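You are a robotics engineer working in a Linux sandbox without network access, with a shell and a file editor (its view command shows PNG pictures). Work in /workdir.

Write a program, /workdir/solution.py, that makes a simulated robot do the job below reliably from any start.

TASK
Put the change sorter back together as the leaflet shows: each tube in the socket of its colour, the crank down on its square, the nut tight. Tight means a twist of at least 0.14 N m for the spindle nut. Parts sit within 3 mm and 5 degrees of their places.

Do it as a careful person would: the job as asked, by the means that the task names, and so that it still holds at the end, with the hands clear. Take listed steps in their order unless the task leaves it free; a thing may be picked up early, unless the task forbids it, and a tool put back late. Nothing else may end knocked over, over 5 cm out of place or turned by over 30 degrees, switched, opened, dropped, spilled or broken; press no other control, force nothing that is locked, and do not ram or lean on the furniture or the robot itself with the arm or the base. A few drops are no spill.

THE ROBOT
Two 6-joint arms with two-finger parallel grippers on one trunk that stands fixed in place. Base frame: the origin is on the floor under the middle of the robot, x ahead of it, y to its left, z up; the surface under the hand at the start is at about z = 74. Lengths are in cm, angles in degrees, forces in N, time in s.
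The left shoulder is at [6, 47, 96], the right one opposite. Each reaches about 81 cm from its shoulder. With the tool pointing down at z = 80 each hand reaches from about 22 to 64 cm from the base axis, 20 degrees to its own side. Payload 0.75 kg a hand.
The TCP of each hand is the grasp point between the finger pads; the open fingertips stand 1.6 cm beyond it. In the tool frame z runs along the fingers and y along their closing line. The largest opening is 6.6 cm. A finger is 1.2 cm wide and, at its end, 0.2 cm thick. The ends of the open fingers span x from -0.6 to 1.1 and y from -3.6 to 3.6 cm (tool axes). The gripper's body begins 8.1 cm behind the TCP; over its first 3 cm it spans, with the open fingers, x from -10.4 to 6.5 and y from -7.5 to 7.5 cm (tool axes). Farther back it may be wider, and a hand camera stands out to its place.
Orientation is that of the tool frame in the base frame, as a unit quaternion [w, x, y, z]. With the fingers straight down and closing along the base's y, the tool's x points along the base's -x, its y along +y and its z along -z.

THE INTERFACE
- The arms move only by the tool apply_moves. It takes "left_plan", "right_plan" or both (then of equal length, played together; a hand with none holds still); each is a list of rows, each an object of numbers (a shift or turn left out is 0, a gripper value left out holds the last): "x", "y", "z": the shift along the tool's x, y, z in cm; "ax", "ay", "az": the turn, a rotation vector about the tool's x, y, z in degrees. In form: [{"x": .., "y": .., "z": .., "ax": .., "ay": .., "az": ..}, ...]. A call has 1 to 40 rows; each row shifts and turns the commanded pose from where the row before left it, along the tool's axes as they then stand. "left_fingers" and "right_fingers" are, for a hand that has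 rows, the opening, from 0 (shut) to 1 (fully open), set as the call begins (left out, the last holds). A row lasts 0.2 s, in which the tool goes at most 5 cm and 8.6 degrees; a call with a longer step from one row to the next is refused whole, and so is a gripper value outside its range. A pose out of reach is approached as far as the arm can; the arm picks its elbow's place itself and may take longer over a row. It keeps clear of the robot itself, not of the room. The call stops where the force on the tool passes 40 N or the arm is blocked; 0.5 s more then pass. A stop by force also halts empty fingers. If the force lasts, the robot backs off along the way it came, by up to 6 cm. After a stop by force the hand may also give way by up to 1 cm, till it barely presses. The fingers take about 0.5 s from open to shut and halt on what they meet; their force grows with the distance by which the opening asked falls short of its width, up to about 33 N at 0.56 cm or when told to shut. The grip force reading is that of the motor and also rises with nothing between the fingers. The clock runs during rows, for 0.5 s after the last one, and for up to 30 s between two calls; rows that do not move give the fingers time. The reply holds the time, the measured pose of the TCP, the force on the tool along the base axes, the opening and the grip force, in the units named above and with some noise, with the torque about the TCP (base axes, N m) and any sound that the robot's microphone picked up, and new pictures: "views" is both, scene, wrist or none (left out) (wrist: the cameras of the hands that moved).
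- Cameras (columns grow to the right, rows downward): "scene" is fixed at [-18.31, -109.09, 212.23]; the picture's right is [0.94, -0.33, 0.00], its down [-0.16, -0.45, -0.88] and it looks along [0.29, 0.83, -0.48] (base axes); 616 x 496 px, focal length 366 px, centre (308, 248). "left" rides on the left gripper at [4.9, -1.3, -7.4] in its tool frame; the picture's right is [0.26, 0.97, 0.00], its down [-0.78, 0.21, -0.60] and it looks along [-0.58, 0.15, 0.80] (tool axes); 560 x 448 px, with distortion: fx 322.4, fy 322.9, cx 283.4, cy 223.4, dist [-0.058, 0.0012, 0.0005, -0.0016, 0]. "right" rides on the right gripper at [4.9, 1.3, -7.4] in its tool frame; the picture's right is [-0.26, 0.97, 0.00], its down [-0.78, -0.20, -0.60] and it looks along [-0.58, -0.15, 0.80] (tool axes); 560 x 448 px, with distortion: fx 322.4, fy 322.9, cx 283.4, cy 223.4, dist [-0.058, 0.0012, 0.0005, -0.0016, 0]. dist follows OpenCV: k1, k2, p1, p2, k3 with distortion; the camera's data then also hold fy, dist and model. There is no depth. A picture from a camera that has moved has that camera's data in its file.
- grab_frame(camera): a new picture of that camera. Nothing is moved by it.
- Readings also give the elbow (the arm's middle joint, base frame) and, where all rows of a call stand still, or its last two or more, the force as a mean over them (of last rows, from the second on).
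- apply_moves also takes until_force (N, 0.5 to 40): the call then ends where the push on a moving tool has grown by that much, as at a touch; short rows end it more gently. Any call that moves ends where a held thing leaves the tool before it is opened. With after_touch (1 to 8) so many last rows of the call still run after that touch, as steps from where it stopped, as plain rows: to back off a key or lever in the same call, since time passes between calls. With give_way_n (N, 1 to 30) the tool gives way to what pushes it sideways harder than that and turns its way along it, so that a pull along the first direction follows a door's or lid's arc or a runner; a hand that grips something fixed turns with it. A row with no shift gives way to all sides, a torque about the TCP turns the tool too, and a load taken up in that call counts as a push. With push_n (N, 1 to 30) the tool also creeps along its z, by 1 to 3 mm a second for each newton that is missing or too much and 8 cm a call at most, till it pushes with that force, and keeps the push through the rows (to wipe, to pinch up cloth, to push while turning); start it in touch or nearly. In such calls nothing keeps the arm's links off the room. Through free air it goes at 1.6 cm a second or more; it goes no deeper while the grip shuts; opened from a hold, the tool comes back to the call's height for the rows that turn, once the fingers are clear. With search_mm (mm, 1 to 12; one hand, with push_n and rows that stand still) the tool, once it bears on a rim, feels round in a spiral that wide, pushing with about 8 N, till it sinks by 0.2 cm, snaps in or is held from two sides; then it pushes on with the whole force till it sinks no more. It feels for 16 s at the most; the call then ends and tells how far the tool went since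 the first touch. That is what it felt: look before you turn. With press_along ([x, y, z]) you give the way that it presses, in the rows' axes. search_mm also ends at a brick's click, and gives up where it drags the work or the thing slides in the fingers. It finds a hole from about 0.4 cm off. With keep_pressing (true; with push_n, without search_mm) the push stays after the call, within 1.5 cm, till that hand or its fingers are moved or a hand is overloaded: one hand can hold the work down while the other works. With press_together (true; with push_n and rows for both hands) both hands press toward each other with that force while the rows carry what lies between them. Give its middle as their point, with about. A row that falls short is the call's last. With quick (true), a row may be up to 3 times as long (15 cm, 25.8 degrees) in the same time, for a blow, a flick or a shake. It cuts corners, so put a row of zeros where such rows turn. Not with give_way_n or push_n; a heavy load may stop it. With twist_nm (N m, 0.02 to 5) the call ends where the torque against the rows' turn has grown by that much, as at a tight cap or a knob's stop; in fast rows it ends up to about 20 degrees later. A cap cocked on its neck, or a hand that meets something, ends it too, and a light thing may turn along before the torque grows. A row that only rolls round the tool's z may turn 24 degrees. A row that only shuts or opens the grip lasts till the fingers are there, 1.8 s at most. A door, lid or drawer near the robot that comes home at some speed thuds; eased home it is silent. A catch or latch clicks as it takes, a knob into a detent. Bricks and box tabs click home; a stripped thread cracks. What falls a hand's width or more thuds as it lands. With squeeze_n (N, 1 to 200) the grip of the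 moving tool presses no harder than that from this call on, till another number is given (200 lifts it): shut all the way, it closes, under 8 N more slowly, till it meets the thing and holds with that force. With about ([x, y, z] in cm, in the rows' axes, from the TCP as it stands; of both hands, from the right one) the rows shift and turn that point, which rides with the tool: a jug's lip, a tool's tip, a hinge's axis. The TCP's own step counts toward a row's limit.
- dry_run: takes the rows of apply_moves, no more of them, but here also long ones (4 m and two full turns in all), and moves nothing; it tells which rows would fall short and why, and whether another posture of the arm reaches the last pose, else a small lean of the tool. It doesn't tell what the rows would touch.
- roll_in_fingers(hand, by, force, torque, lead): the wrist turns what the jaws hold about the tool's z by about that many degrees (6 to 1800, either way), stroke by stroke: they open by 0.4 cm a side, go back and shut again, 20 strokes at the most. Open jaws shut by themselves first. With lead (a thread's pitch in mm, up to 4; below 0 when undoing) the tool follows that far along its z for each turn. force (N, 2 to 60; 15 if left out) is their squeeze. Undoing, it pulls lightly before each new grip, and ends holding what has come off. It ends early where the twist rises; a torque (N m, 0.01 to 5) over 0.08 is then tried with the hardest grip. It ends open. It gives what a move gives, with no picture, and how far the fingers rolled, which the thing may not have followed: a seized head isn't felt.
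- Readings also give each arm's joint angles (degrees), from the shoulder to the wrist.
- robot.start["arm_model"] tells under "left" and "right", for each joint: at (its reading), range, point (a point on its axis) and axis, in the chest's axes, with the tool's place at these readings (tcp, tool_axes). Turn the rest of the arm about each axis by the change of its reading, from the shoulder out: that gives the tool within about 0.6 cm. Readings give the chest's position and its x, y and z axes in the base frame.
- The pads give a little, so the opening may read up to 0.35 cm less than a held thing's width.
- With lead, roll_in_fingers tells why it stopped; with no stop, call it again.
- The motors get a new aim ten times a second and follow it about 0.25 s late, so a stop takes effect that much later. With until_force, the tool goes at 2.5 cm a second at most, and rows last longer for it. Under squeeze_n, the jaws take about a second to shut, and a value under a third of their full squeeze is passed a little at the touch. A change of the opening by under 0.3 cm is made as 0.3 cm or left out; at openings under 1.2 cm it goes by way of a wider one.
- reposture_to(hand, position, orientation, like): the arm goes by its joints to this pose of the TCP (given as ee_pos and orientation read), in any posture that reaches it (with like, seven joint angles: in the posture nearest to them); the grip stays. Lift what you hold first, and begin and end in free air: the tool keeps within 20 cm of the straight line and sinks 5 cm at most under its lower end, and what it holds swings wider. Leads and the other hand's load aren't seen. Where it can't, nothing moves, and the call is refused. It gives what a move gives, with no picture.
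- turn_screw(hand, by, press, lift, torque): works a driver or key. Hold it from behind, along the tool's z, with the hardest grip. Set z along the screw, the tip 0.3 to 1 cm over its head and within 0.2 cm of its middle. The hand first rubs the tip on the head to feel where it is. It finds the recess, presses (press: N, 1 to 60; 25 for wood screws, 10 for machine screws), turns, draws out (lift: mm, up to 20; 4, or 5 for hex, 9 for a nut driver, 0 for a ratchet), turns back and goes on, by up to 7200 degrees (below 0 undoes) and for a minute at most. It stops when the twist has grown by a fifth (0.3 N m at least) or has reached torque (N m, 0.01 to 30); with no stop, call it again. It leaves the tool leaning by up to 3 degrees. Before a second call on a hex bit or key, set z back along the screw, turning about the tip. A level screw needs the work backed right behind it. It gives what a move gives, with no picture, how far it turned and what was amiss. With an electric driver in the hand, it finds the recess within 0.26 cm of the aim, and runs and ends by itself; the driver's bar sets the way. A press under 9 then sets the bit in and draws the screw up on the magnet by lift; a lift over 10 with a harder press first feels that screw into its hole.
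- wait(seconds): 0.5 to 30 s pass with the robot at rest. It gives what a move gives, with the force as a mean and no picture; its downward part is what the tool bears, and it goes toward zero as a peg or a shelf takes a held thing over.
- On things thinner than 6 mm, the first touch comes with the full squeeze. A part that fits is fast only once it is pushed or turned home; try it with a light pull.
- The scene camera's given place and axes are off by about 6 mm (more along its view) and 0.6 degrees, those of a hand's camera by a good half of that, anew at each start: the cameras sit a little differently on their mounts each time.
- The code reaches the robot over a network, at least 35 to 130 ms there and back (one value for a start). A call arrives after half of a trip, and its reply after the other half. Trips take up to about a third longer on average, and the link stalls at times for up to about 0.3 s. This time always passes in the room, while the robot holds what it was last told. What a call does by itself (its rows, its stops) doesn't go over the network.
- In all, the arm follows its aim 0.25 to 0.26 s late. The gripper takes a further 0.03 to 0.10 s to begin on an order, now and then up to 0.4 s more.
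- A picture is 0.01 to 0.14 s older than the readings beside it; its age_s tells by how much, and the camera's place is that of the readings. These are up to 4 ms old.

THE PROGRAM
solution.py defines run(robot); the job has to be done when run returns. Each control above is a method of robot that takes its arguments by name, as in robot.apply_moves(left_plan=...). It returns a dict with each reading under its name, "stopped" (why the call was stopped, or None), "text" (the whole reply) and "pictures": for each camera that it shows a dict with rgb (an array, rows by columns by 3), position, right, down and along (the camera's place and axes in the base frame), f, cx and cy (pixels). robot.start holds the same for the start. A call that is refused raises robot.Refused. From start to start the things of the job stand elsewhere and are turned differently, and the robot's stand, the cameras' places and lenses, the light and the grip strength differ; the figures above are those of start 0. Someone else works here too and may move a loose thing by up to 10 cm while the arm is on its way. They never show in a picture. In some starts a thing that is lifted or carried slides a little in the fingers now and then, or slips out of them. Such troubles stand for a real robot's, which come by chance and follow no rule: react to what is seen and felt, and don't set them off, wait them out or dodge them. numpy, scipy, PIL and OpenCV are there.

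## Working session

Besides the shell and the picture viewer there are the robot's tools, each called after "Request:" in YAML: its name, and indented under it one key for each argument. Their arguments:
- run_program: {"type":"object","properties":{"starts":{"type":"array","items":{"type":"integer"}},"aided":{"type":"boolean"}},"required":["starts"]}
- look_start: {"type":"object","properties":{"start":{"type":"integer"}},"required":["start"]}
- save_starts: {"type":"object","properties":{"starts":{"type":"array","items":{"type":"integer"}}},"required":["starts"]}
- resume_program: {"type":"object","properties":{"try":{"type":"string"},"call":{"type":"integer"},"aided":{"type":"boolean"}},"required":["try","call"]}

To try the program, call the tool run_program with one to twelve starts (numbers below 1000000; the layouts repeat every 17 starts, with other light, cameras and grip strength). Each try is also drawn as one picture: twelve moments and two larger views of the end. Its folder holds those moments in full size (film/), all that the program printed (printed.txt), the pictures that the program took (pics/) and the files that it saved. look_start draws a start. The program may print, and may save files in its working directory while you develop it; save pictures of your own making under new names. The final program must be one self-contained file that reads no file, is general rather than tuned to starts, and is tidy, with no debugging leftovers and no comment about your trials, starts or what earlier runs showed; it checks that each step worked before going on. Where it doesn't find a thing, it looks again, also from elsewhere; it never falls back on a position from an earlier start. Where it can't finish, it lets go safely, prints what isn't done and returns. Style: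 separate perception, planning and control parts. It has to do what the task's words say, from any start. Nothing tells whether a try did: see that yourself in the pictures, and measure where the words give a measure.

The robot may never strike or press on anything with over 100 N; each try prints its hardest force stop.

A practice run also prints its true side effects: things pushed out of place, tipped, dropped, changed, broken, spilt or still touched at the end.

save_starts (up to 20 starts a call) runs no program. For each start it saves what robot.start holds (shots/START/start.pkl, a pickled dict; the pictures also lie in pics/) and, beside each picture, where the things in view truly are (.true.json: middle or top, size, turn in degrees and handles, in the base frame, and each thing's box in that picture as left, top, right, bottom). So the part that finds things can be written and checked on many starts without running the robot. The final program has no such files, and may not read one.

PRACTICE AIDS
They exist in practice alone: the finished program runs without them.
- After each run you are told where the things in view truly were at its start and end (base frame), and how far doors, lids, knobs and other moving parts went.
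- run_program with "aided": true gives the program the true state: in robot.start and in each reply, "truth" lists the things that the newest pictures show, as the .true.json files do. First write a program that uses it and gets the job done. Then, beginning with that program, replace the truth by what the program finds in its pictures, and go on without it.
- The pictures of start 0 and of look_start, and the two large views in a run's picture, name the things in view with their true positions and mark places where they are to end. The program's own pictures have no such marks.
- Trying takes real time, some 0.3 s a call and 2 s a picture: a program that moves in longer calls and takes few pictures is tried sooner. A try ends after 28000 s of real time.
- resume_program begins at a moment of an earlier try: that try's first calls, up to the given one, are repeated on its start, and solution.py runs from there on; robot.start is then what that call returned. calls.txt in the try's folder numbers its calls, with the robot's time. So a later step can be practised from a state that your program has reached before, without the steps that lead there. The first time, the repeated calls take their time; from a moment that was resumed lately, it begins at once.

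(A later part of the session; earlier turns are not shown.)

```bash
cd /workdir; sed -n 1,330p src/d_world.py
```

```text
# =============================================================================
# Perception: where the hands and the parts truly are
# =============================================================================

TABLE_LEVEL = 74.0
WORK_AREA = np.array([[16, -56], [86, 62]])
TABLE_SPOTS = np.array([(x, y, 0) for x in np.arange(19, 83, 3.0) for y in np.arange(-52, 58, 3.0)])


def covariance(lengths, angles):
    """Covariance of a twist with these standard deviations."""
    return np.diag(np.r_[np.broadcast_to(lengths, 3), np.radians(np.broadcast_to(angles, 3))] ** 2)


def on_table(length, angle, pose=np.eye(4)):
    """Covariance of a part at this pose that may slide and turn on the table."""
    tilt = 0.05 if is_standing(pose) else 3
    carry = np.kron(np.eye(2), pose[:3, :3].T)
    return carry @ covariance((length, length, tilt / 20), (tilt, tilt, angle)) @ carry.T


def upright(pose):
    """The pose stood upright at z = 0."""
    return shift(*pose[:2, 3]) @ turn('z', yaw_of(pose))


def is_standing(pose):
    """Whether a part at this pose over the table stands on it as it should."""
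    return lean_of(pose) < 5 and abs(pose[2, 3]) < 0.2


class World:
    """A Kalman filter over the errors of both arms and the poses of the parts.

    Each pose is kept in the frame of its holder: the table, a hand or another part.
    """

    OFFSETS = np.array([1.3, 0.6, 0.6, 2.7, 2.2, 3.2])
    GIVE = np.array([0, 0.4, 0.6, 0.3, 0.3, 0])
    FLEX = np.array([0.1, 0.1, 0.12, 0.15, 0.15, 0.15])
    FLEX_TRAVEL = 40.0
    MODEL_ERROR = covariance(0.012, 0.12)
    TIP_ERROR = covariance((1.0, 1.0, 0.25), 90)       # how far the TCP is from where it is read

    def __init__(self, start):
        cameras = [hand + ' camera' for hand in HANDS]
        sizes = {**dict.fromkeys(HANDS, 18), **dict.fromkeys(['table', *cameras, *PARTS], 6)}
        ends = np.cumsum(list(sizes.values()))
        self.slots = {name: slice(end - size, end) for (name, size), end in zip(sizes.items(), ends)}
        self.spread = np.zeros((ends[-1],) * 2)
        self.linkages = {hand: Linkage(hand) for hand in HANDS}
        self.holders, self.poses, self.joints, self.openings = {}, {}, {}, {}
        self.put('table', None, shift(z=TABLE_LEVEL), covariance((0, 0, 0.3), 0))
        for hand, camera in zip(HANDS, cameras):
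            self.put(camera, hand, CAMERA_MOUNT[hand], covariance(0.25, 0.4))
            self.joints[hand] = read_joints(hand, start)
            self._block(hand)[:] = np.diag(np.r_[self.OFFSETS, self.GIVE, self.FLEX] ** 2)
            self.observe(None, hand, self.pose(hand), np.linalg.inv(self.TIP_ERROR))
        self.read(start)

    def _block(self, name):
        return self.spread[self.slots[name], self.slots[name]]

    def _map(self, name, rows):
        """Makes the errors of one name this linear function of all the errors."""
        change = np.eye(len(self.spread))
        change[self.slots[name]] = rows
        self.spread = change @ self.spread @ change.T

    def read(self, reply):
        """Takes in the readings of a reply."""
        for hand in HANDS:
            joints = read_joints(hand, reply)
            kept = np.exp(-np.abs(joints - self.joints[hand]).max() / self.FLEX_TRAVEL)
            self.linkages[hand].errors[2] *= kept
            self._map(hand, np.eye(len(self.spread))[self.slots[hand]] * np.repeat([1, 1, kept], 6)[:, None])
            self._block(hand)[12:, 12:] += np.diag(self.FLEX ** 2) * (1 - kept ** 2)
            self.joints[hand], self.openings[hand] = joints, reply[hand + '_gripper_width']

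    def locate(self, name):
        """A pose in the base frame, and the twist there that each of the errors gives it."""
        motion = np.zeros((6, len(self.spread)))
        if name is None:
            return np.eye(4), motion
        if name in HANDS:
            frames, pose = self.linkages[name].chain(self.joints[name])
            twists = joint_twists(frames)
            motion[:, self.slots[name]] = np.hstack([twists, twists * joint_loads(self.joints[name]), twists])
        else:
            holder, motion = self.locate(self.holders[name])
            pose = holder @ self.poses[name]
            motion[:, self.slots[name]] = adjoint(pose)
        return pose, motion

    def between(self, frame, name):
        """A pose in the frame of another, and the twist in its own axes that each error gives it."""
        (origin, origin_motion), (pose, motion) = self.locate(frame), self.locate(name)
        return inverse(origin) @ pose, adjoint(inverse(pose)) @ (motion - origin_motion)

    def pose(self, name, frame=None):
        return self.between(frame, name)[0]

    def doubt(self, name, frame=None):
        """Covariance of a pose in the frame of another."""
        motion = self.between(frame, name)[1]
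        return motion @ self.spread @ motion.T

    def knows(self, name):
        """Whether the place of a thing, and of all that holds it, is known."""
        return name is None or name in HANDS or (name in self.holders and self.knows(self.holders[name]))

    def parts(self):
        return [name for name in PARTS if self.knows(name)]

    def put(self, name, holder, pose, spread):
        self.holders[name], self.poses[name] = holder, pose
        self._map(name, 0)
        self._block(name)[:] = spread

    def forget(self, name):
        del self.holders[name], self.poses[name]

    def loosen(self, name, spread):
        self._block(name)[:] += spread

    def unsettle(self, share):
        """Doubts the arms' errors and the base's place anew, by this share of the doubt at the start."""
        for hand in HANDS:
            self._block(hand)[:6, :6] += np.diag(share * self.OFFSETS) ** 2
        self.loosen('table', covariance((0, 0, 0.3 * share), 0))
        self.loosen('base', on_table(share, 3 * share))

    def play(self, name, slide, give=0.0):
        """Covariance of how a held part slides and swings on the pads, and how they give."""
        carry = adjoint(inverse(self.poses[name]) @ shift(z=0.7))
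        return carry @ covariance((slide, give, slide), (10 * give, 25 * slide, 10 * give)) @ carry.T

    def hand_over(self, name, holder, spread):
        """Gives a part, where it is, to another holder."""
        self.poses[name], motion = self.between(holder, name)
        self.holders[name] = holder
        self._map(name, motion)
        self.loosen(name, spread)

    def observe(self, frame, name, pose, information, gradient=0):
        """Takes in what is known of a pose in the frame of another."""
        total, identity = np.zeros(len(self.spread)), np.eye(len(self.spread))
        for _ in range(3):
            estimate, motion = self.between(frame, name)
            pull = motion.T @ (gradient - information @ pose_twist(inverse(pose) @ estimate))
            damping = np.linalg.inv(identity + self.spread @ motion.T @ information @ motion)
            step = damping @ (self.spread @ pull - total)
            total += step
            for hand in HANDS:
                self.linkages[hand].errors += step[self.slots[hand]].reshape(3, 6)
            for body in self.poses:
                self.poses[body] = self.poses[body] @ twist_pose(step[self.slots[body]])
        spread = damping @ self.spread
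        self.spread = (spread + spread.T) / 2

    def take_in(self, hand, name, sighting, error=MODEL_ERROR):
        """Takes in a sighting by a hand's camera, which may be off by an error of this covariance."""
        share = np.linalg.inv(np.eye(6) + sighting.information @ error)
        self.observe(hand + ' camera', name, sighting.pose, share @ sighting.information, share @ sighting.gradient)

    def balls(self, hand):
        """Centres and radii of balls that cover an arm, without its fingers."""
        return self.linkages[hand].balls(self.joints[hand], BODY_BALLS)


def is_good(seen):
    return seen is not None and seen.edges > 0.42 and seen.colours > np.interp(seen.edges, [0.45, 0.6], [0.5, 0.25])


def is_bad(seen):
    if seen.shown < 0.55:
        return seen.shown > 0.3 and seen.edges < 0.25
    return seen.edges < 0.4 or (seen.edges < 0.55 and seen.colours < 0.25)


def worth_of(seen):
    return seen.edges * seen.colours * seen.shown ** 0.3


def bearing_error(shape, pose):
    """Covariance of a sighting of a body at this pose in a camera's frame, of which only the bearing is trusted."""
    middle, error = shift(*shape.centre), covariance(0.05, 3)
    sight = inverse(pose @ middle)[:3, 3]
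    error[:3, :3] += np.outer(sight, sight) * 0.03 ** 2
    return adjoint(middle) @ error @ adjoint(middle).T


def in_line_with(shape, pose, bodies):
    """Those of the bodies, in a camera's frame, that may hide some of a body at this pose."""
    middle, chosen = transform(pose, shape.centre[None])[0], []
    for body, place in bodies:
        centre = transform(place, body.centre[None])[0]
        nearest = middle * np.clip(centre @ middle / (middle @ middle), 0, 1)
        if np.linalg.norm(centre - nearest) < shape.radius + body.radius:
            chosen.append((body, place))
    return chosen


class Search:
    """Seeks a lost part in any pose, on the table or on other things, in pictures from different places."""

    # camera: its pose over the table; rays: to the patches of the part's key colour; areas: theirs, at 1 cm;
    # channels: how blue the bare table looks, the saturation and the brightness, each by a telling difference.
    View = namedtuple('View', 'picture camera rays areas channels')
    # host: what holds the part, if it has fallen into a seat, else the table.
    Fit = namedtuple('Fit', 'worth pose host sure')
    CAMERA_ERROR, GUESS_ERROR = covariance(0.12, 0.3), covariance(0.3, 4)

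    def __init__(self, world, name, random):
        self.world, self.part, self.random = world, PARTS[name], random
        self.seats = [SEATS[name], STAND_SEAT] if name == 'shield' else [SEATS[name]]
        self.origin = self.focus = transform(world.pose(name, 'table'), self.part.shape.centre[None])[0]
        self.views, self.bodies, self.leads = [], [], []
        rolls = range(0, 360 if self.part.symmetry == 360 else 181, 30)
        pitches = (0, -22, 22) if self.part.symmetry > 90 else (0,)
        self.turns = np.array([turn('z', yaw) @ turn('y', pitch) @ turn('x', roll)
                               for yaw, pitch, roll in product(range(0, 360, 20), pitches, rolls)])

    def likely_places(self, count):
        """Points over the table, round and under the focus, at which to look for the part."""
        return np.c_[self.random.normal(self.focus[:2], 4.5, (count, 2)),
                     self.random.uniform(1, self.focus[2] + 2, count)]

    def others(self, view, pose):
        """The known parts that may hide the lost one at this pose, in the camera's frame."""
        table = inverse(view.camera)
        return in_line_with(self.part.shape, table @ pose, [(shape, table @ place) for shape, place in self.bodies])

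    def room(self, points):
        """Least distance from the points to the table and to the known parts."""
        return min(points[:, 2].min(),
                   *(shape.distance(transform(inverse(pose), points)).min() for shape, pose in self.bodies))

    def is_borne(self, fit):
        """Whether the part would rest on something at the pose of this fit."""
        points = transform(fit.pose, self.part.shape.edges[:, :3])
        room, *lowered = (self.room(points - [0, 0, drop]) for drop in (0, 0.3, 0.6, 1.0))
        return abs(room) < 0.5 and (fit.host != 'table' or min(lowered) < room - 0.1)

    def view_of(self, picture):
        camera = self.world.pose(picture.hand + ' camera', 'table')
        bare = np.isinf(picture.cover).astype(np.uint8)
        for shape, pose in self.bodies:
            points = transform(inverse(camera) @ pose, shape.samples)
            if unit(points)[:, 2].max() > 0.55:
                cv2.fillConvexPoly(bare, cv2.convexHull(picture.lens.project(points).astype(np.int32)), 0)
        bare = cv2.erode(bare, np.ones((7, 7), np.uint8))
        middles, areas = (np.concatenate([column[:6] for column in columns]) for columns in
                          zip(picture.blobs(self.part.key[0]), picture.blobs(self.part.key[0], bare)))
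        red, green, blue = cv2.split(cv2.GaussianBlur(picture.image, (0, 0), 1.5))
        channels = cv2.merge([np.where(bare, (blue - red) / (red + green + blue + 1e-3), np.nan) / 0.012,
                              picture.hsv[..., 1] / 0.06, np.log(picture.hsv[..., 2] + 0.02) / 0.5])
        return self.View(picture, camera, unit(picture.lens.rays(middles)) @ camera[:3, :3].T,
                         areas / picture.lens.focal.prod(), channels)

    def seeds(self):
        """Points, with their covariances, at which the newest rays cross earlier ones; the likeliest first."""
        new, slack, crossings = self.views[0], self.part.key[2] + 0.2, []
        for old in self.views[1:]:
            eyes = np.array([new.camera[:3, 3], old.camera[:3, 3]])
            for i, j in product(range(len(new.rays)), range(len(old.rays))):
                rays = np.array([new.rays[i], old.rays[j]])
                across = np.eye(3) - rays[:, None] * rays[:, :, None]
                doubt = np.linalg.pinv(across.sum(0))
                point = doubt @ np.einsum('kij,kj->i', across, eyes)
                miss = np.linalg.norm(across[0] @ (point - eyes[0]))
                shares = np.array([new.areas[i], old.areas[j]]) * ((point - eyes) ** 2).sum(1) / self.part.patch
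                if (rays[0] @ rays[1] < 0.98 and miss < 1.5 * slack and -2 < point[2] < 24 and shares.max() > 0.1
                        and (point[:2] > WORK_AREA[0] - 5).all() and (point[:2] < WORK_AREA[1] + 5).all()):
                    cost = (miss / slack + np.abs(np.log(shares)).mean() + abs(self.room(point[None]) - 1.5) / 3
                            + np.linalg.norm((point - self.origin)[:2]) / 12)
                    crossings.append((cost, point, doubt * slack ** 2))
        seeds = []
        for _, point, doubt in sorted(crossings, key=lambda crossing: crossing[0]):
            if all(np.linalg.norm(point - other) > 2 * slack for other, _ in seeds):
                seeds.append((point, doubt))
        return seeds[:3]

    def marks_worth(self, view, pose):
        """How well a picture shows the marks of the part at this pose; below 0 if they are lacking."""
        lens, pose, worth = view.picture.lens, inverse(view.camera) @ pose, 0
        for channel, higher, lower, normals in self.part.marks:
            points = transform(pose, np.array([higher, lower]))
            shown = (((unit(inverse(pose)[:3, 3] - higher) * normals).sum(1) > 0.4)
                     & lens.sees(points, view.picture.cover).all(0))
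            first, second = sample(view.channels, lens.project(points))[..., channel]
            worth += 0.3 * np.nansum(np.clip(first - second - 0.25, -1, 1)[shown]) / max(shown.sum(), 4)
        return worth

    def guesses(self, point, doubt):
        """The poses about a seed, with their covariances, that best match the newest picture."""
        shape, key, view = self.part.shape, shift(*self.part.key[1]), self.views[0]
        poses = shift(*point) @ self.turns @ inverse(key)
        lowest = transform(poses, shape.samples)[..., 2].min(1)
        guesses = []
        for pose in poses[lowest > -0.2 * shape.radius - 1.5 * doubt[2, 2] ** 0.5]:
            spread = covariance(0, 9)
            spread[:3, :3] = pose[:3, :3].T @ doubt @ pose[:3, :3]
            spread = adjoint(key) @ spread @ adjoint(key).T
            near, score = seek_outline(shape, inverse(view.camera) @ pose, spread, view.picture,
                                       self.others(view, pose), self.random)
            guesses.append((score + self.marks_worth(view, view.camera @ near), view.camera @ near, spread))
        return [guess[1:] for guess in sorted(guesses, key=lambda guess: -guess[0])[:16]]

    def refine(self, pose, spread, homes):
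        """Fits a guess to all the pictures, twice over."""
        shape = self.part.shape
        for widening in (1, 0.3):
            doubt, sightings = widening * spread, []
            for view in self.views[::-1]:
                expected, doubt = inverse(view.camera) @ pose, doubt + self.CAMERA_ERROR
                others = self.others(view, pose)
                near, score = seek_outline(shape, expected, doubt, view.picture, others, self.random)
                seen = fit_outline(shape, near, expected, doubt, view.picture, others) if np.isfinite(score) else None
                sightings += [seen] if seen else []
                if is_good(seen):
                    pose, doubt = view.camera @ seen.pose, np.linalg.inv(np.linalg.inv(doubt) + seen.information)
        marks = sum(self.marks_worth(view, pose) for view in self.views)
        worths = np.array([worth_of(seen) for seen in sightings if is_good(seen)])
        host = next((host for host, home in homes.items()
                     if gap(home, pose)[0] < 0.5 and lean_of(pose) < 8), 'table')
        marked = marks > 0.08 or not self.part.marks or host != 'table'
        sure = (worths > 0.36).sum() >= 2 if marked else marks >= 0 and (worths > 0.55).sum() >= 3
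```

```bash
cd /workdir; sed -n 330,600p src/d_world.py
```

```text
        sure = (worths > 0.36).sum() >= 2 if marked else marks >= 0 and (worths > 0.55).sum() >= 3
        self.log.append((marks, sightings))
        return self.Fit(marks + sum(map(worth_of, sightings)) + 0.03 * pose[2, 2], pose, host,
                        sure and not any(map(is_bad, sightings)))

    def add(self, picture, hints=()):
        """Takes in a picture, and poses that are worth trying; returns the fit of the part, once it is sure."""
        world = self.world
        self.bodies = [(PARTS[name].shape, world.pose(name, 'table')) for name in world.parts()]
        self.views = [self.view_of(picture), *self.views[:2]]
        homes = {seat.host: world.pose(seat.host, 'table') @ seat.pose for seat in self.seats if world.knows(seat.host)}
        guesses = [(pose, self.GUESS_ERROR) for pose in (*homes.values(), *self.leads, *hints)]
        guesses += [guess for seed in self.seeds() for guess in self.guesses(*seed)]
        self.log = []
        fits = [self.refine(*guess, homes) for guess in guesses]
        self.log = list(zip(fits, self.log))
        fits = [fit for fit in sorted(fits, key=lambda fit: -fit.worth) if fit.worth > 0.4 and self.is_borne(fit)]
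        self.leads, self.focus = [fit.pose for fit in fits[:3]], self.origin
        if fits and fits[0].worth > self.random.uniform(0.2, 0.8):
            self.focus = transform(fits[0].pose, self.part.shape.centre[None])[0]
        return fits[0] if fits and fits[0].sure else None


class Vision:
    """Finds the parts in the hand cameras' pictures and keeps the world up to date."""

    ROUGH_LOOKS = 7

    def __init__(self, world, start):
        self.world = world
        self.lenses = {hand: Lens(start['pictures'][hand]) for hand in HANDS}
        self.greys = {hand: [] for hand in HANDS}
        self.misses = dict.fromkeys(PARTS, 0)
        self.last_poses = {'base': shift(45, 0, TABLE_LEVEL)}
        self.searches = {}
        self.fitted = {}        # the parts that are done, with the poses on the base in which they were left
        self.first_looks = []
        self.rough = True       # whether the cameras may still be so far off that an outline is easily mistaken
        self.random = np.random.default_rng(0)
        world.put('shield', 'stand', STAND_SEAT.pose, covariance((0.3, 0.05, 0.03), (2, 0.3, 0.5)))
        self.log = []

    def develop(self, hand, data):
        """The picture that a hand's camera has just taken, by the table's colour in its first ones."""
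        lens, rgb, greys, cover = self.lenses[hand], data['rgb'], self.greys[hand], self.cover(hand)
        if len(greys) < 5:
            spots = transform(self.world.pose('table', hand + ' camera'), TABLE_SPOTS[TABLE_SPOTS[:, 0] < 68])
            spots = spots[lens.sees(spots, cover) & (np.linalg.norm(spots, axis=1) > 25)]
            if len(spots) > 35:
                greys.append(np.median(sample(cv2.blur(rgb, (5, 5)), lens.project(spots)[None])[0], 0))
        return Picture(hand, lens, rgb, np.median(greys or rgb[np.isinf(cover)], 0), cover)

    def cover(self, hand):
        """Depth of the robot at each pixel of a hand's camera."""
        world, camera = self.world, hand + ' camera'
        centres, radii = world.balls(OTHER_HAND[hand])
        return self.lenses[hand].cover([(world.pose(each, camera), world.openings[each]) for each in HANDS], 3,
                                       zip(transform(inverse(world.pose(camera)), centres), radii))

    def calibrate(self, picture):
        """Finds how the camera sits on its hand from the empty fingers."""
        world, hand = self.world, picture.hand
        fingers, expected = Fingers(world.openings[hand]), world.pose(hand, hand + ' camera')
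        spread = world.doubt(hand, hand + ' camera') + World.MODEL_ERROR
        picture.cover = np.full_like(picture.cover, np.inf)
        pose, _ = seek_outline(fingers, expected, spread, picture, (), self.random)
        sighting = fit_outline(fingers, pose, expected, spread, picture, (), (12, 6, 3))
        if sighting and sighting.edges > 0.5:
            world.take_in(hand, hand, sighting)
        picture.cover = self.cover(hand)

    def others(self, picture, name, pose):
        """The parts that may hide some of a part at this pose, in the camera's frame."""
        world = self.world
        places = {other: world.pose(other, picture.hand + ' camera') for other in world.parts() if other != name}
        places.update({other: pose @ world.poses[other] for other in world.poses if world.holders[other] == name})
        return in_line_with(PARTS[name].shape, pose, [(PARTS[other].shape, place) for other, place in places.items()])

    def sight(self, picture, name, slack=0, turned=0):
        """Fits a known part to the picture, near where it is thought to be or turned so far from there."""
        camera, shape = picture.hand + ' camera', PARTS[name].shape
        expected = self.world.pose(name, camera) @ turn('z', turned)
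        spread = self.world.doubt(name, camera) + 4 * World.MODEL_ERROR + slack
        others = self.others(picture, name, expected)
        pose, score = seek_outline(shape, expected, spread, picture, others, self.random)
        return fit_outline(shape, pose, expected, spread, picture, others) if np.isfinite(score) else None

    def take_in(self, picture, name, seen):
        error = bearing_error(PARTS[name].shape, seen.pose) if self.rough else World.MODEL_ERROR
        self.world.take_in(picture.hand, name, seen, error)

    def track(self, picture, name):
        """Follows a part; tells if it is where it should be, or None if the picture cannot tell."""
        world = self.world
        if np.linalg.norm(world.pose(name, picture.hand + ' camera')[:3, 3]) > 62:
            return None
        seen = self.sight(picture, name)
        if seen is None or seen.shown < 0.12:
            return None
        if name not in self.fitted and (seen.edges < 0.58 or not is_good(seen)):
            holder = world.holders[name]
            slack = (world.play(name, 0.3, 0.03) if holder in HANDS else
                     on_table(0.8, 6, world.poses[name]) if holder == 'table' else covariance(0.35, 5))
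            loose = self.sight(picture, name, slack)
            if is_good(loose) and loose.shown > 0.3 and loose.edges > seen.edges + 0.09:
                world.loosen(name, slack)
                seen = loose
        if name == 'crank' and name in self.fitted and is_bad(seen):
            seen = self.find_turned_crank(picture) or seen
        self.log.append((picture.hand, name, seen))
        if is_good(seen):
            self.take_in(picture, name, seen)
            return True
        return False if is_bad(seen) and (seen.shown > 0.55 or not self.is_loose(name)) else None

    def is_loose(self, name):
        return name in SEATS and self.world.holders.get(name) == 'table'

    def find_turned_crank(self, picture):
        """Seeks the crank all round the spindle, and turns the disc to suit; returns its sighting, if it is sure."""
        world, slack = self.world, covariance(0, (0, 0, 6))
        sightings = [self.sight(picture, 'crank', slack, angle) for angle in range(0, 360, 12)]
        seen = max(filter(is_good, sightings), key=worth_of, default=None)
        if seen is None or seen.shown < 0.3 or seen.edges < 0.52 or seen.colours < 0.7:
            return None
        angle = yaw_of(world.pose(picture.hand + ' camera', 'crank') @ seen.pose)
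        note('crank found', angle, seen.shown, seen.edges, seen.colours)
        world.poses['disc'] = world.poses['disc'] @ turn('z', angle)
        world.loosen('disc', slack)
        return seen

    def find_square(self, picture):
        """Finds how the disc is turned on the spindle, by its square; tells if the picture leaves no doubt."""
        world, camera = self.world, picture.hand + ' camera'
        pose, spread = world.pose('disc', camera), world.doubt('disc', camera) + covariance(0.06, (0.3, 0.3, 2))
        others = self.others(picture, 'disc', pose)
        sightings = [fit_outline(HUB_SQUARE, guess, guess, spread, picture, others)
                     for guess in pose @ turn('z', np.arange(-45, 45, 6))]
        turns = [(seen.edges, yaw_of(inverse(pose) @ seen.pose)) for seen in sightings if seen and seen.shown > 0.6]
        edges, angle = max(turns, default=(0, 0))
        note('square', picture.hand, edges, angle, max([e for e, a in turns if abs(wrap(a - angle, 90)) > 7], default=0))
        if edges < 0.5 or any(other > edges - 0.12 for other, yaw in turns if abs(wrap(yaw - angle, 90)) > 7):
            return False
        world.poses['disc'] = world.poses['disc'] @ turn('z', angle)
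        return True

    def seeds(self, picture, name, level):
        """Places at this level over the table, not yet taken, at which the picture shows a part's key colour."""
        world, colour = self.world, PARTS[name].key[0]
        camera = world.pose(picture.hand + ' camera', 'table')
        middles, areas = picture.blobs(colour)
        rays = picture.lens.rays(middles) @ camera[:3, :3].T
        depths = (level - camera[2, 3]) / np.minimum(rays[:, 2], -1e-3)
        places = camera[:3, 3] + depths[:, None] * rays
        shares = areas * (depths / picture.lens.focal[0]) ** 2 / PARTS[name].patch
        usable = ((depths < 70) & (shares > 0.15) & (shares < 3.5)
                  & ((places[:, :2] > WORK_AREA[0]) & (places[:, :2] < WORK_AREA[1])).all(1))
        for other in world.parts():
            if other != name:
                local, shape = transform(world.pose('table', other), places), PARTS[other].shape
                usable &= ((local < shape.low - 0.3) | (local > shape.high + 0.3))[:, :2].any(1)
        return places[usable][:4]

    def guesses(self, picture, name):
        """Poses on the table near which a part may stand; one that was lost may not have moved."""
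        part, key = PARTS[name], np.array(PARTS[name].key[1])
        for place, yaw in product(self.seeds(picture, name, key[2]), range(0, part.symmetry, 20)):
            yield shift(*place) @ turn('z', yaw) @ shift(*-key)
        if name in self.last_poses:
            yield upright(self.last_poses[name])

    def discover(self, picture, name):
        """The best sighting of a part anywhere on the table."""
        part, camera = PARTS[name], picture.hand + ' camera'
        table, table_doubt = self.world.pose('table', camera), self.world.doubt('table', camera)
        key, slack, guesses = shift(*part.key[1]), part.key[2], []
        for guess in self.guesses(picture, name):
            carry, ray = adjoint(inverse(guess)), unit(inverse(table @ guess @ key)[:3, 3])
            free = carry @ table_doubt @ carry.T + on_table(30, 9, guess)
            across = (np.eye(3) - np.outer(ray, ray)) @ adjoint(inverse(key))[:3] / slack
            spread = np.linalg.inv(np.linalg.inv(free) + across.T @ across)
            others = self.others(picture, name, table @ guess)
            guesses.append((*seek_outline(part.shape, table @ guess, spread, picture, others, self.random),
                            spread, others))
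        sightings = []
        for pose, _, spread, others in sorted(guesses, key=lambda guess: -guess[1])[:3]:
            pose, _ = seek_outline(part.shape, pose, spread / 3, picture, others, self.random)
            sightings.append(fit_outline(part.shape, pose, pose, spread, picture, others))
        return max(filter(None, sightings), key=worth_of, default=None)

    def find(self, picture, name):
        """Seeks a part anywhere on the table; tells if it was found."""
        world, seen = self.world, self.discover(picture, name)
        shown, colours = (0.4, 0.5) if name == 'base' else (0.8, 0.7)
        if not is_good(seen) or seen.shown < shown or seen.colours < colours:
            return False
        world.put(name, 'table', upright(world.pose(picture.hand + ' camera', 'table') @ seen.pose), on_table(20, 30))
        self.take_in(picture, name, seen)
        return True

    def retrieve(self, picture, name):
        """Goes on with the search for a lost part; tells if it was found."""
        standing, camera = self.discover(picture, name), self.world.pose(picture.hand + ' camera', 'table')
        fit = self.searches[name].add(picture, [camera @ standing.pose] if is_good(standing) else [])
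        if fit:
            if fit.host == 'table' and is_standing(fit.pose):
                self.world.put(name, 'table', upright(fit.pose), on_table(0.3, 3))
            else:
                self.world.put(name, fit.host, self.world.pose('table', fit.host) @ fit.pose, covariance(0.2, 2.5))
            del self.searches[name]
            note('found', name, fit.host, fit.pose[:3, 3], 'z', fit.pose[:3, 2], 'yaw', yaw_of(fit.pose), fit.worth)
        return bool(fit)

    def lose(self, name):
        """Forgets where a part is; one that can be picked up may have come to lie in any pose."""
        note('lose', name)
        world = self.world
        poses = {each: world.pose(each) for each in world.parts()}
        if name in SEATS:
            self.searches[name] = Search(world, name, self.random)
        world.forget(name)
        self.last_poses.update({each: pose for each, pose in poses.items() if not world.knows(each)})
        self.misses[name] = 0

    def read(self, picture):
        """Follows the known parts and seeks the missing ones; tells of each if it was seen, or None if in doubt."""
        world, verdicts = self.world, {}
        for name in PARTS:
            if world.knows(name):
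                verdicts[name] = self.track(picture, name)
            elif name not in (*world.poses, *self.searches) and (name == 'base' or world.knows('base')):
                verdicts[name] = self.find(picture, name) or None
        for name in list(self.searches) if world.knows('base') else ():
            verdicts[name] = self.retrieve(picture, name) or None
        return verdicts

    def update(self, pictures):
        """Reads the pictures of one look; returns the names of the parts that were seen."""
        readings = [(picture.hand, *item) for picture in pictures for item in self.read(picture).items()]
        askew = {self.world.holders[name] for _, name, verdict in readings if verdict is False}
        verdicts = {}
        for hand, name, verdict in readings:
            # What hangs askew in a hand may hide any of the loose parts from its camera.
            unsure = verdict is False and hand in askew and self.is_loose(name)
            verdicts.setdefault(name, []).append(None if unsure else verdict)
        if 'rail' in self.fitted and any(verdicts.get('rail', ())):
            for name in ('base', *TUBES):       # the rail shows where these are, which it largely hides
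                verdicts[name].append(True)
        for name, verdict in verdicts.items():
            self.misses[name] = 0 if any(verdict) else self.misses[name] + verdict.count(False)
        return {name for name, verdict in verdicts.items() if any(verdict)}

    def get_bearings(self, reply, pictures):
        """Reads the pictures of one of the first looks; after the last, all of them again and in full trust."""
        for picture in pictures:
            self.calibrate(picture)
        self.first_looks.append((reply, [picture.hand for picture in pictures]))
        seen = self.update(pictures)
        if len(self.first_looks) == self.ROUGH_LOOKS:
            self.rough, self.misses = False, dict.fromkeys(PARTS, 0)
            for reply, hands in self.first_looks:
                self.world.read(reply)
                seen = self.update([self.develop(hand, reply['pictures'][hand]) for hand in hands])
        return seen
```

```bash
cd /workdir; cat src/g_workbench.py src/h_delivery.py
```

```text
# =============================================================================
# Control: both arms, with their cameras, among the parts
# =============================================================================

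class Workbench:
    """Looks, and moves either hand clear of everything that is known to be on the table."""

    LEAFLET = Shape(9, Box((70, 100), (-60, 18), (0, 27), GLASS))
    SURVEY_VIEWS = 36

    def __init__(self, robot):
        self.robot = robot
        self.world = World(robot.start)
        self.vision = Vision(self.world, robot.start)
        self.arms = {hand: Arm(robot, hand, self.world.read) for hand in HANDS}
        self.random = np.random.default_rng(1)
        self.pictures = []
        self.front = -np.inf    # the least x to which the table is known to reach
        self.wary = True        # whether to keep above wherever a missing part might stand

    def held(self, hand):
        return [name for name in self.world.parts() if self.world.holders[name] == hand]

    def held_points(self, hand):
        """Points, in the tool's axes, all over what a hand holds."""
        points = [transform(self.world.pose(name, hand), PARTS[name].shape.samples) for name in self.held(hand)]
        return np.vstack([np.zeros((0, 3)), *points])

    def missing(self):
        return [name for name in PARTS if not self.world.knows(name)]

    def obstacles(self, hand=None, without=(), ahead=()):
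        """What may be in the way of a hand, with the postures ahead of the other; with no hand, the things alone."""
        world, table = self.world, self.world.pose('table')
        bodies = [(PARTS[name].shape, world.pose(name)) for name in world.parts()
                  if name not in without and world.holders[name] != hand]
        bodies += [(self.LEAFLET, table), (PLINTH, np.eye(4))]
        if self.missing() and self.wary:
            height = max(PARTS[name].shape.high[2] for name in self.missing()) + 0.5
            bodies.append((Shape(9, Box((17, 95), (-70, 70), (0, height), GLASS)), table))
            bodies += [(Shape(9, Box(*zip(PARTS[name].shape.low, PARTS[name].shape.high), GLASS)), pose)
                       for name, pose in self.vision.last_poses.items() if name in self.missing()]
        balls = None
        if hand:
            other = OTHER_HAND[hand]
            postures = np.vstack([world.joints[other], *ahead])
            centres, radii = world.linkages[other].balls(postures, hand_balls(world.openings[other], coarse=True))
            balls = np.concatenate(centres), np.tile(radii, len(postures))
        return Obstacles(table[2, 3], bodies, balls, self.front)

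    def carried(self, hand, opening=None):
        """Balls, in the tool's axes, that cover a hand and what it holds."""
        fingers = hand_balls(max(opening or 0, self.world.openings[hand]))
        return np.vstack([fingers, np.pad(self.held_points(hand), [(0, 0), (0, 1)], constant_values=0.2)])

    def look(self, *hands):
        """Takes and reads pictures; returns the names of the parts that were seen."""
        reply = self.robot.apply_moves(views='wrist', **{hand + '_plan': [{}] for hand in hands})
        for arm in self.arms.values():
            arm.note(reply)
        for name in self.held('left') + self.held('right'):
            self.world.loosen(name, self.world.play(name, 0.04))
        self.pictures = [self.vision.develop(hand, reply['pictures'][hand]) for hand in hands]
        if self.vision.rough:
            return self.vision.get_bearings(reply, self.pictures)
        return self.vision.update(self.pictures)

    def make_way(self, hand, postures):
        """Sends the other arm to rest if it is near any of these postures."""
        if self.crowded(hand, postures):
            self.rest(OTHER_HAND[hand])

    def crowded(self, hand, joints):
        other_arm = Obstacles(0, [], self.obstacles(hand).balls)
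        return other_arm.arm_clearance(self.world.linkages[hand], joints, self.carried(hand)).min() < 1.0

    def travel(self, hand, goal, opening=None, yield_way=True):
        """Takes an arm round the obstacles to these joint angles; tells if there was a way."""
        arm, linkage = self.arms[hand], self.world.linkages[hand]
        route = None
        if not self.crowded(hand, goal):
            route = plan_route(linkage, arm.joints, goal, self.carried(hand, opening), self.obstacles(hand))
        if route is None:
            return yield_way and self.rest(OTHER_HAND[hand]) and self.travel(hand, goal, opening, False)
        path = []
        for leg, (first, second) in enumerate(zip([arm.joints, *route], route)):
            if np.abs(second - first).max() > 0.01:
                line = linkage.line(first, second, 2.2 if leg in (0, len(route) - 1) else 4.2, 7.4)
                path += [(first + line[0]) / 2, *line[:-1], (np.vstack([first, line])[-2] + second) / 2, second]
        fingers = {} if opening is None or self.held(hand) else {hand + '_fingers': opening / FULL_OPENING}
        arm.follow(path or [goal], **fingers)
        return True

    def rest(self, hand):
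        return self.travel(hand, resting_joints(self.world.linkages[hand]), yield_way=False)

    def line_to(self, hand, pose, step):
        """Joint angles that take a tool straight to a pose."""
        start = self.world.pose(hand)
        twist = pose_twist(inverse(start) @ pose)
        count = int(np.max(np.divide(gap(start, pose), [step, 3 * step]))) + 1
        return self.reach(hand, np.array([start @ twist_pose(twist * (i + 1) / count) for i in range(count)]))

    def reach(self, hand, tools, tolerance=0.4):
        """Joint angles that bring a tool this near to each of the poses."""
        linkage = self.world.linkages[hand]
        path = np.clip(linkage.solve(tools, JOINT_LOW[2]), JOINT_LOW - 4, JOINT_HIGH + 1)
        if np.linalg.norm((linkage.tool(path) - tools)[..., :3, 3], axis=-1).max() > tolerance:
            raise Trouble(f'the {hand} hand cannot reach far enough')
        return path

    def back_off(self, hand):
        """Draws a hand back along its fingers, or as nearly so as it can."""
        tools = self.world.pose(hand) @ shift(z=-np.arange(1, APPROACH + 0.1))
        self.arms[hand].follow(self.reach(hand, tools, np.inf))

    def glide(self, hand, pose, step=1.5, **options):
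        self.arms[hand].follow(self.line_to(hand, pose, step), **options)

    def settle(self, hand, pose, tolerance, point=(0, 0, 0), tries=3):
        """Glides to a pose, and corrects until a point of the tool is near enough its place."""
        for _ in range(tries):
            self.glide(hand, pose)
            if gap(pose @ shift(*point), self.world.pose(hand) @ shift(*point))[0] < tolerance:
                break

    def view(self, hand, points, weights, style, across=None, opening=FULL_OPENING, ahead=()):
        """Brings a hand's camera to where it sees the points; tells if it got there."""
        here = self.arms[hand].joints
        views = plan_view(self.world.linkages[hand], here, self.vision.lenses[hand], self.held_points(hand),
                          points, weights, style, self.obstacles(hand, ahead=ahead), self.random, across)
        return any(np.allclose(joints, here) or self.travel(hand, joints, opening, False) for joints in views)

    def points_on(self, name, count):
        points = transform(self.world.pose(name), PARTS[name].shape.samples)
        return points[::len(points) // count + 1]

    def inspect(self, hand, name, style=CLOSE_VIEW):
        """Looks closely at a part; tells if it was seen."""
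        points = self.points_on(name, 80)
        return self.view(hand, points, np.ones(len(points)), style) and name in self.look(hand)

    def coverage(self, picture, spots):
        """How well, from 0 to 1, a picture would show a part that stood on each of the spots."""
        camera = self.world.pose(picture.hand + ' camera')
        local = transform(inverse(camera), np.array([spots, spots + [0, 0, 5]]))
        ranges = np.linalg.norm(local[0], axis=1)
        return (picture.lens.sees(local, picture.cover, 25).all(0) * np.minimum(45 / ranges, 1) ** 2
                * (camera[2, 3] - spots[:, 2] > 0.66 * ranges) * ~self.obstacles().hides(spots, camera[:3, 3]))

    def lose_missed(self):
        """Gives up the places of parts that are no longer seen there; of a holder before what it holds."""
        world, vision = self.world, self.vision
        for name in world.parts():
            if (world.knows(name) and vision.misses[name] >= 2 and name not in vision.fitted
                    and world.holders[name] not in HANDS):
                vision.lose(name)

    def survey(self):
        """Looks over the table from changing places until every part on it is accounted for."""
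        spots = TABLE_SPOTS + [0, 0, TABLE_LEVEL + 1.5]
        spots = spots[self.LEAFLET.distance(TABLE_SPOTS) > 0]
        coverage = np.zeros(len(spots))
        for count in range(self.SURVEY_VIEWS):
            self.lose_missed()
            if not (self.vision.rough or self.missing()):
                return
            points, weights, style, across = spots, 0.3 ** coverage, SURVEY_VIEW, None
            for name, pose in self.vision.last_poses.items():
                if name in self.missing():
                    weights = np.where(np.linalg.norm(spots[:, :2] - pose[:2, 3], axis=1) < 14,
                                       13 * 0.3 ** coverage, weights)
            for search in list(self.vision.searches.values())[:count % 9 < 6 and self.world.knows('base')]:
                points = transform(self.world.pose('table'), search.likely_places(200))
                weights, style = np.ones(len(points)), SEARCH_VIEW
                across = self.world.pose(self.pictures[0].hand + ' camera')[:3, 3]
            shares = {hand: weights * np.interp(points[:, 1] * SIDE[hand], [-16, 0], [1e-6, 1]) for hand in HANDS}
            if count % 3 == 0:
                hand = max(HANDS, key=lambda hand: shares[hand].sum() / (5 if self.held(hand) else 1))
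                self.rest(OTHER_HAND[hand])
            self.view(hand, points, shares[hand], style, across, FULL_OPENING - 1.2 * (count % 2))
            self.look(hand)
            coverage += self.coverage(self.pictures[0], spots)
            if points is spots:
                coverage += 0.15 * shares[hand] / shares[hand].max()
        raise Defeat('not found: ' + ', '.join(self.missing()))


# =============================================================================
# Control: setting a part into its seat
# =============================================================================

def grasp_on(world, name):
    """The grasp by which a part is now held."""
    hand = world.holders[name]
    return Grasp(world.pose(hand, name), world.openings[hand], FULL_OPENING, 0)


class Station:
    """A hand at work on a part over its seat, with the other camera watching. Heights count from the seat."""

    def __init__(self, bench, name, seat, grasps):
        """Chooses the best of each hand's grasps, and of the seat's equal places."""
        self.bench, self.world, self.name, self.seat = bench, bench.world, name, seat
        choices = []
        for hand, options in grasps.items():
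            costs, spans = seat_costs(self.world.linkages[hand], options, self.world.pose(seat.host), seat,
                                      bench.obstacles(without=[name]), leeway=0.3)
            choices += [(costs[i, j], hand, options[i], spans[i, j], j) for i, j in enumerate(costs.argmin(1))]
        self.cost, self.hand, self.grasp, self.span, index = min(choices, key=lambda choice: choice[0] + choice[2].cost)
        self.place = equivalents(seat.pose, seat.turns)[index]
        self.arm, self.linkage = bench.arms[self.hand], self.world.linkages[self.hand]
        self.cameras = (self.hand,) if seat.host == 'table' else HANDS
        note('station', name, seat.host, self.hand, self.cost, self.span)

    def frame(self):
        return self.world.pose(self.seat.host) @ self.place

    def grip(self):
        """The pose of the tool in the part's frame."""
        return self.grasp.pose

    def tool_at(self, height, aside=np.eye(4)):
        """The pose of the tool that holds the part at this height, and so far from over its place."""
        return self.frame() @ shift(z=height) @ aside @ self.seat.stance @ self.grip()

    def offset(self):
        """The part's pose, seen from its place."""
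        return inverse(self.frame()) @ self.world.pose(self.name) @ inverse(self.seat.stance)

    def height(self):
        return self.offset()[2, 3]

    def ahead(self):
        """Postures that the arm is going to take."""
        low = self.tool_at(self.seat.slide, turn('z', -np.arange(0, self.span + 1, 15)))
        return self.linkage.solve(np.array([self.tool_at(rise_over(self.seat)), *low, *(low @ shift(z=-APPROACH))]))

    def watch(self):
        """Brings the other camera to where it sees the seat and the part, most of all its outer ends."""
        if self.seat.host == 'table':
            return
        own, base = PARTS[self.name].shape.samples, self.bench.points_on('base', 90)
        radii = np.linalg.norm(own[:, :2], axis=1)
        own = own[self.bench.random.choice(len(own), 50, p=radii ** 8 / (radii ** 8).sum())]
        own = transform(self.frame() @ shift(z=self.seat.ledges[-1].height + 0.5), own)
        nearness = 1 / (3 + np.linalg.norm(base - self.frame()[:3, 3], axis=1)) ** 2
        weights = np.r_[np.full(len(own), 1 / len(own)), nearness / nearness.sum()]
        self.bench.view(OTHER_HAND[self.hand], np.vstack([own, base]), weights, SIDE_VIEW,
                        self.world.pose(self.hand + ' camera')[:3, 3], ahead=self.ahead())

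    def look(self, slide):
        """Looks at the part and the base, which a slide of that length may have nudged."""
        self.world.loosen('base', on_table(slide / 3, slide))
        self.bench.look(*self.cameras)
        if self.bench.vision.misses['base'] >= 2:
            raise Trouble('the base is not where it was')


class Delivery(Station):
    """Takes a held part to a seat and sets it in."""

    # The way past a ledge: the share of its lead (or draw), the height over it, the share of its tilt, the press in N.
    LANDING = [(1, 0.2, 1, 0), (1, 0, 1, 0), (0.3, -0.05, 1, 0.4), (-0.3, -0.1, 1, 0.7), (-0.7, -0.1, 1, 0.7),
               (-1, -0.1, 1, 0.7), (-1, -0.15, 1, 0.8), (-0.5, -0.2, 0.5, 0.8), (0, -0.3, 0, 0.8)]
    TRIES = 8

    def __init__(self, bench, name, seat):
        super().__init__(bench, name, seat, {bench.world.holders[name]: [grasp_on(bench.world, name)]})

    def grip(self):
        return self.world.pose(self.hand, self.name)

    def is_past(self, ledge):
        corners = transform(self.offset(), np.pad(ledge.corners, [(0, 0), (0, 1)]))
        return corners[:, 2].max() < ledge.height - 0.25

    def look(self, slide):
        """Looks at the part, which may have slid that far in the fingers."""
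        self.world.loosen(self.name, self.world.play(self.name, slide, slide / 4))
        super().look(slide)

    def pressing(self, tool, force):
        """Joint angles at which the tool presses the part down with this force."""
        joints = self.bench.reach(self.hand, tool)
        return joints + force * self.linkage.bend(joints, self.world.pose(self.name)[:3, 3])

    def approach(self):
        """Carries the part over its seat and brings the other camera to watch."""
        bench, hover = self.bench, rise_over(self.seat)
        stops = self.linkage.solve(np.array([self.tool_at(hover + rise) for rise in np.arange(HOVER, 11)]))
        room = bench.obstacles(without=[self.name]).arm_clearance(self.linkage, stops, bench.carried(self.hand))
        bench.make_way(self.hand, self.ahead())
        best = (np.minimum(room, OPEN_ROOM + 0.3) - 9 * (joint_margin(stops) < 0)).argmax()
        if not bench.travel(self.hand, stops[best]):
            raise Trouble(f'no way to the seat of the {self.name}')
        self.watch()
        self.look(0.1)
        bench.glide(self.hand, self.tool_at(hover))
        self.look(0.03)

    def lower(self, height):
        """Lets the part down along its guides, a stretch at a time."""
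        while self.height() > height + 2.4:
            before = self.height()
            self.bench.glide(self.hand, self.tool_at(max(before - 2.4, height + 1.0)), 0.5, learn=False)
            self.look(0.08)
            note('lower', self.name, pose_twist(self.offset()))
            if self.height() > before - 0.3:
                raise Trouble(f'the {self.name} jams')

    def land(self, ledge):
        """Feels the part past a ledge: its low edge goes in first and is drawn against its side."""
        bench, turns = self.bench, self.seat.turns
        ways = turn('z', np.arange(turns / 2, 360, turns))[:, :3, 0]
        outward = ways[(ways @ inverse(self.frame())[:3] @ np.r_[SHOULDER[self.hand], 1]).argmin()] * (ledge.tilt != 0)
        for attempt in range(self.TRIES):
            stray = twist_pose(bench.random.normal(size=6) * min(attempt, 4) * [0.035, 0.035, 0, 0, 0, 0.006])

            def tool(share, rise, tilt):
                lead = share * (ledge.lead if share > 0 else ledge.draw)
                swing = lead / ledge.lead * ledge.swing * (-1) ** attempt
                turning = tilt * ledge.tilt * np.cross(outward, [0, 0, 1]) + [0, 0, swing]
                aside = twist_pose(np.r_[lead * outward, np.radians(turning)])
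                return self.tool_at(ledge.height + rise, stray @ aside)

            bench.settle(self.hand, tool(1, 0.5, 1), 0.15, self.world.pose(self.name, self.hand)[:3, 3], 2)
            note('aimed', self.name, pose_twist(self.offset()))
            self.arm.follow([self.pressing(tool(*row[:3]), row[3]) for row in self.LANDING], learn=False)
            self.look(0.08)
            note('landed', self.name, attempt, pose_twist(self.offset()), self.height() - ledge.height, self.is_past(ledge))
            if self.is_past(ledge):
                return
            self.rise_to(ledge.height + 0.8)
            self.look(0.05)
        raise Trouble(f'the {self.name} does not go in')

    def insert(self):
        """Takes the part past each ledge and down to its seat."""
        for ledge in self.seat.ledges:
            if not self.is_past(ledge):
                self.lower(ledge.height)
                self.land(ledge)
        self.lower(self.seat.slide)
        home = self.tool_at(min(self.seat.slide, self.height()))
        self.arm.follow([*self.bench.line_to(self.hand, home, 0.5), self.pressing(home, 0.6)], learn=False)
        note('home', self.name, pose_twist(self.offset()))
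        if self.seat.thread:
            self.start_thread()

    def start_thread(self):
        """Gives the nut a first stroke, pressing it down, and tries with a light pull whether it has caught."""
        self.arm.shut(8)
        turns = turn('z', -np.linspace(0, self.span, int(self.span / 4)))
        self.arm.follow([self.pressing(tool, 1.5) for tool in self.tool_at(0, turns)], learn=False)
        sunk = self.height() < -0.35
        self.bench.glide(self.hand, self.tool_at(0.8, turns[-1]), 0.4, learn=False)
        self.look(0.15)
        note('pulled', pose_twist(self.offset()), sunk)
        if self.is_past(self.seat.ledges[0]):
            return self.bench.glide(self.hand, self.tool_at(self.height(), turns[-1]), learn=False)
        if sunk:        # the nut slides over the thread only when it is upside down
            self.rise_to(rise_over(self.seat))
            over = about(PARTS[self.name].shape.centre, turn('x', 180))
            self.world.put(self.name, self.hand, self.world.pose(self.name, self.hand) @ over, covariance(0.1, 2))
        raise Trouble('the thread has not caught')

    def release(self):
        """Lets go of the part and draws the hand back."""
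        self.place = self.place @ turn('z', yaw_of(self.offset()))
        self.arm.set_fingers(release_opening(self.arm.opening) + 0.2)
        self.expect(max(self.height(), 0))
        self.bench.back_off(self.hand)

    def expect(self, drop=0.0):
        """Takes it that the part has gone into its place from this height."""
        if self.seat.host == 'table':
            tilt = lean_of(self.seat.stance)
            pose = self.place @ self.seat.stance if tilt > FALLEN else self.place
            self.world.put(self.name, 'table', pose, on_table(0.3 + min(tilt / 50, 1), 3 + min(tilt / 5, 10), pose))
        else:
            self.world.put(self.name, self.seat.host, self.place,
                           covariance((0.05, 0.05, 0.12 + drop / 3), (0.8, 0.8, 2)))
        self.bench.vision.misses[self.name] = 0

    def rise_to(self, height):
        rise = max(height - self.height(), 0.5)
        self.bench.glide(self.hand, shift(z=rise) @ self.world.pose(self.hand), 0.6, learn=False)
```

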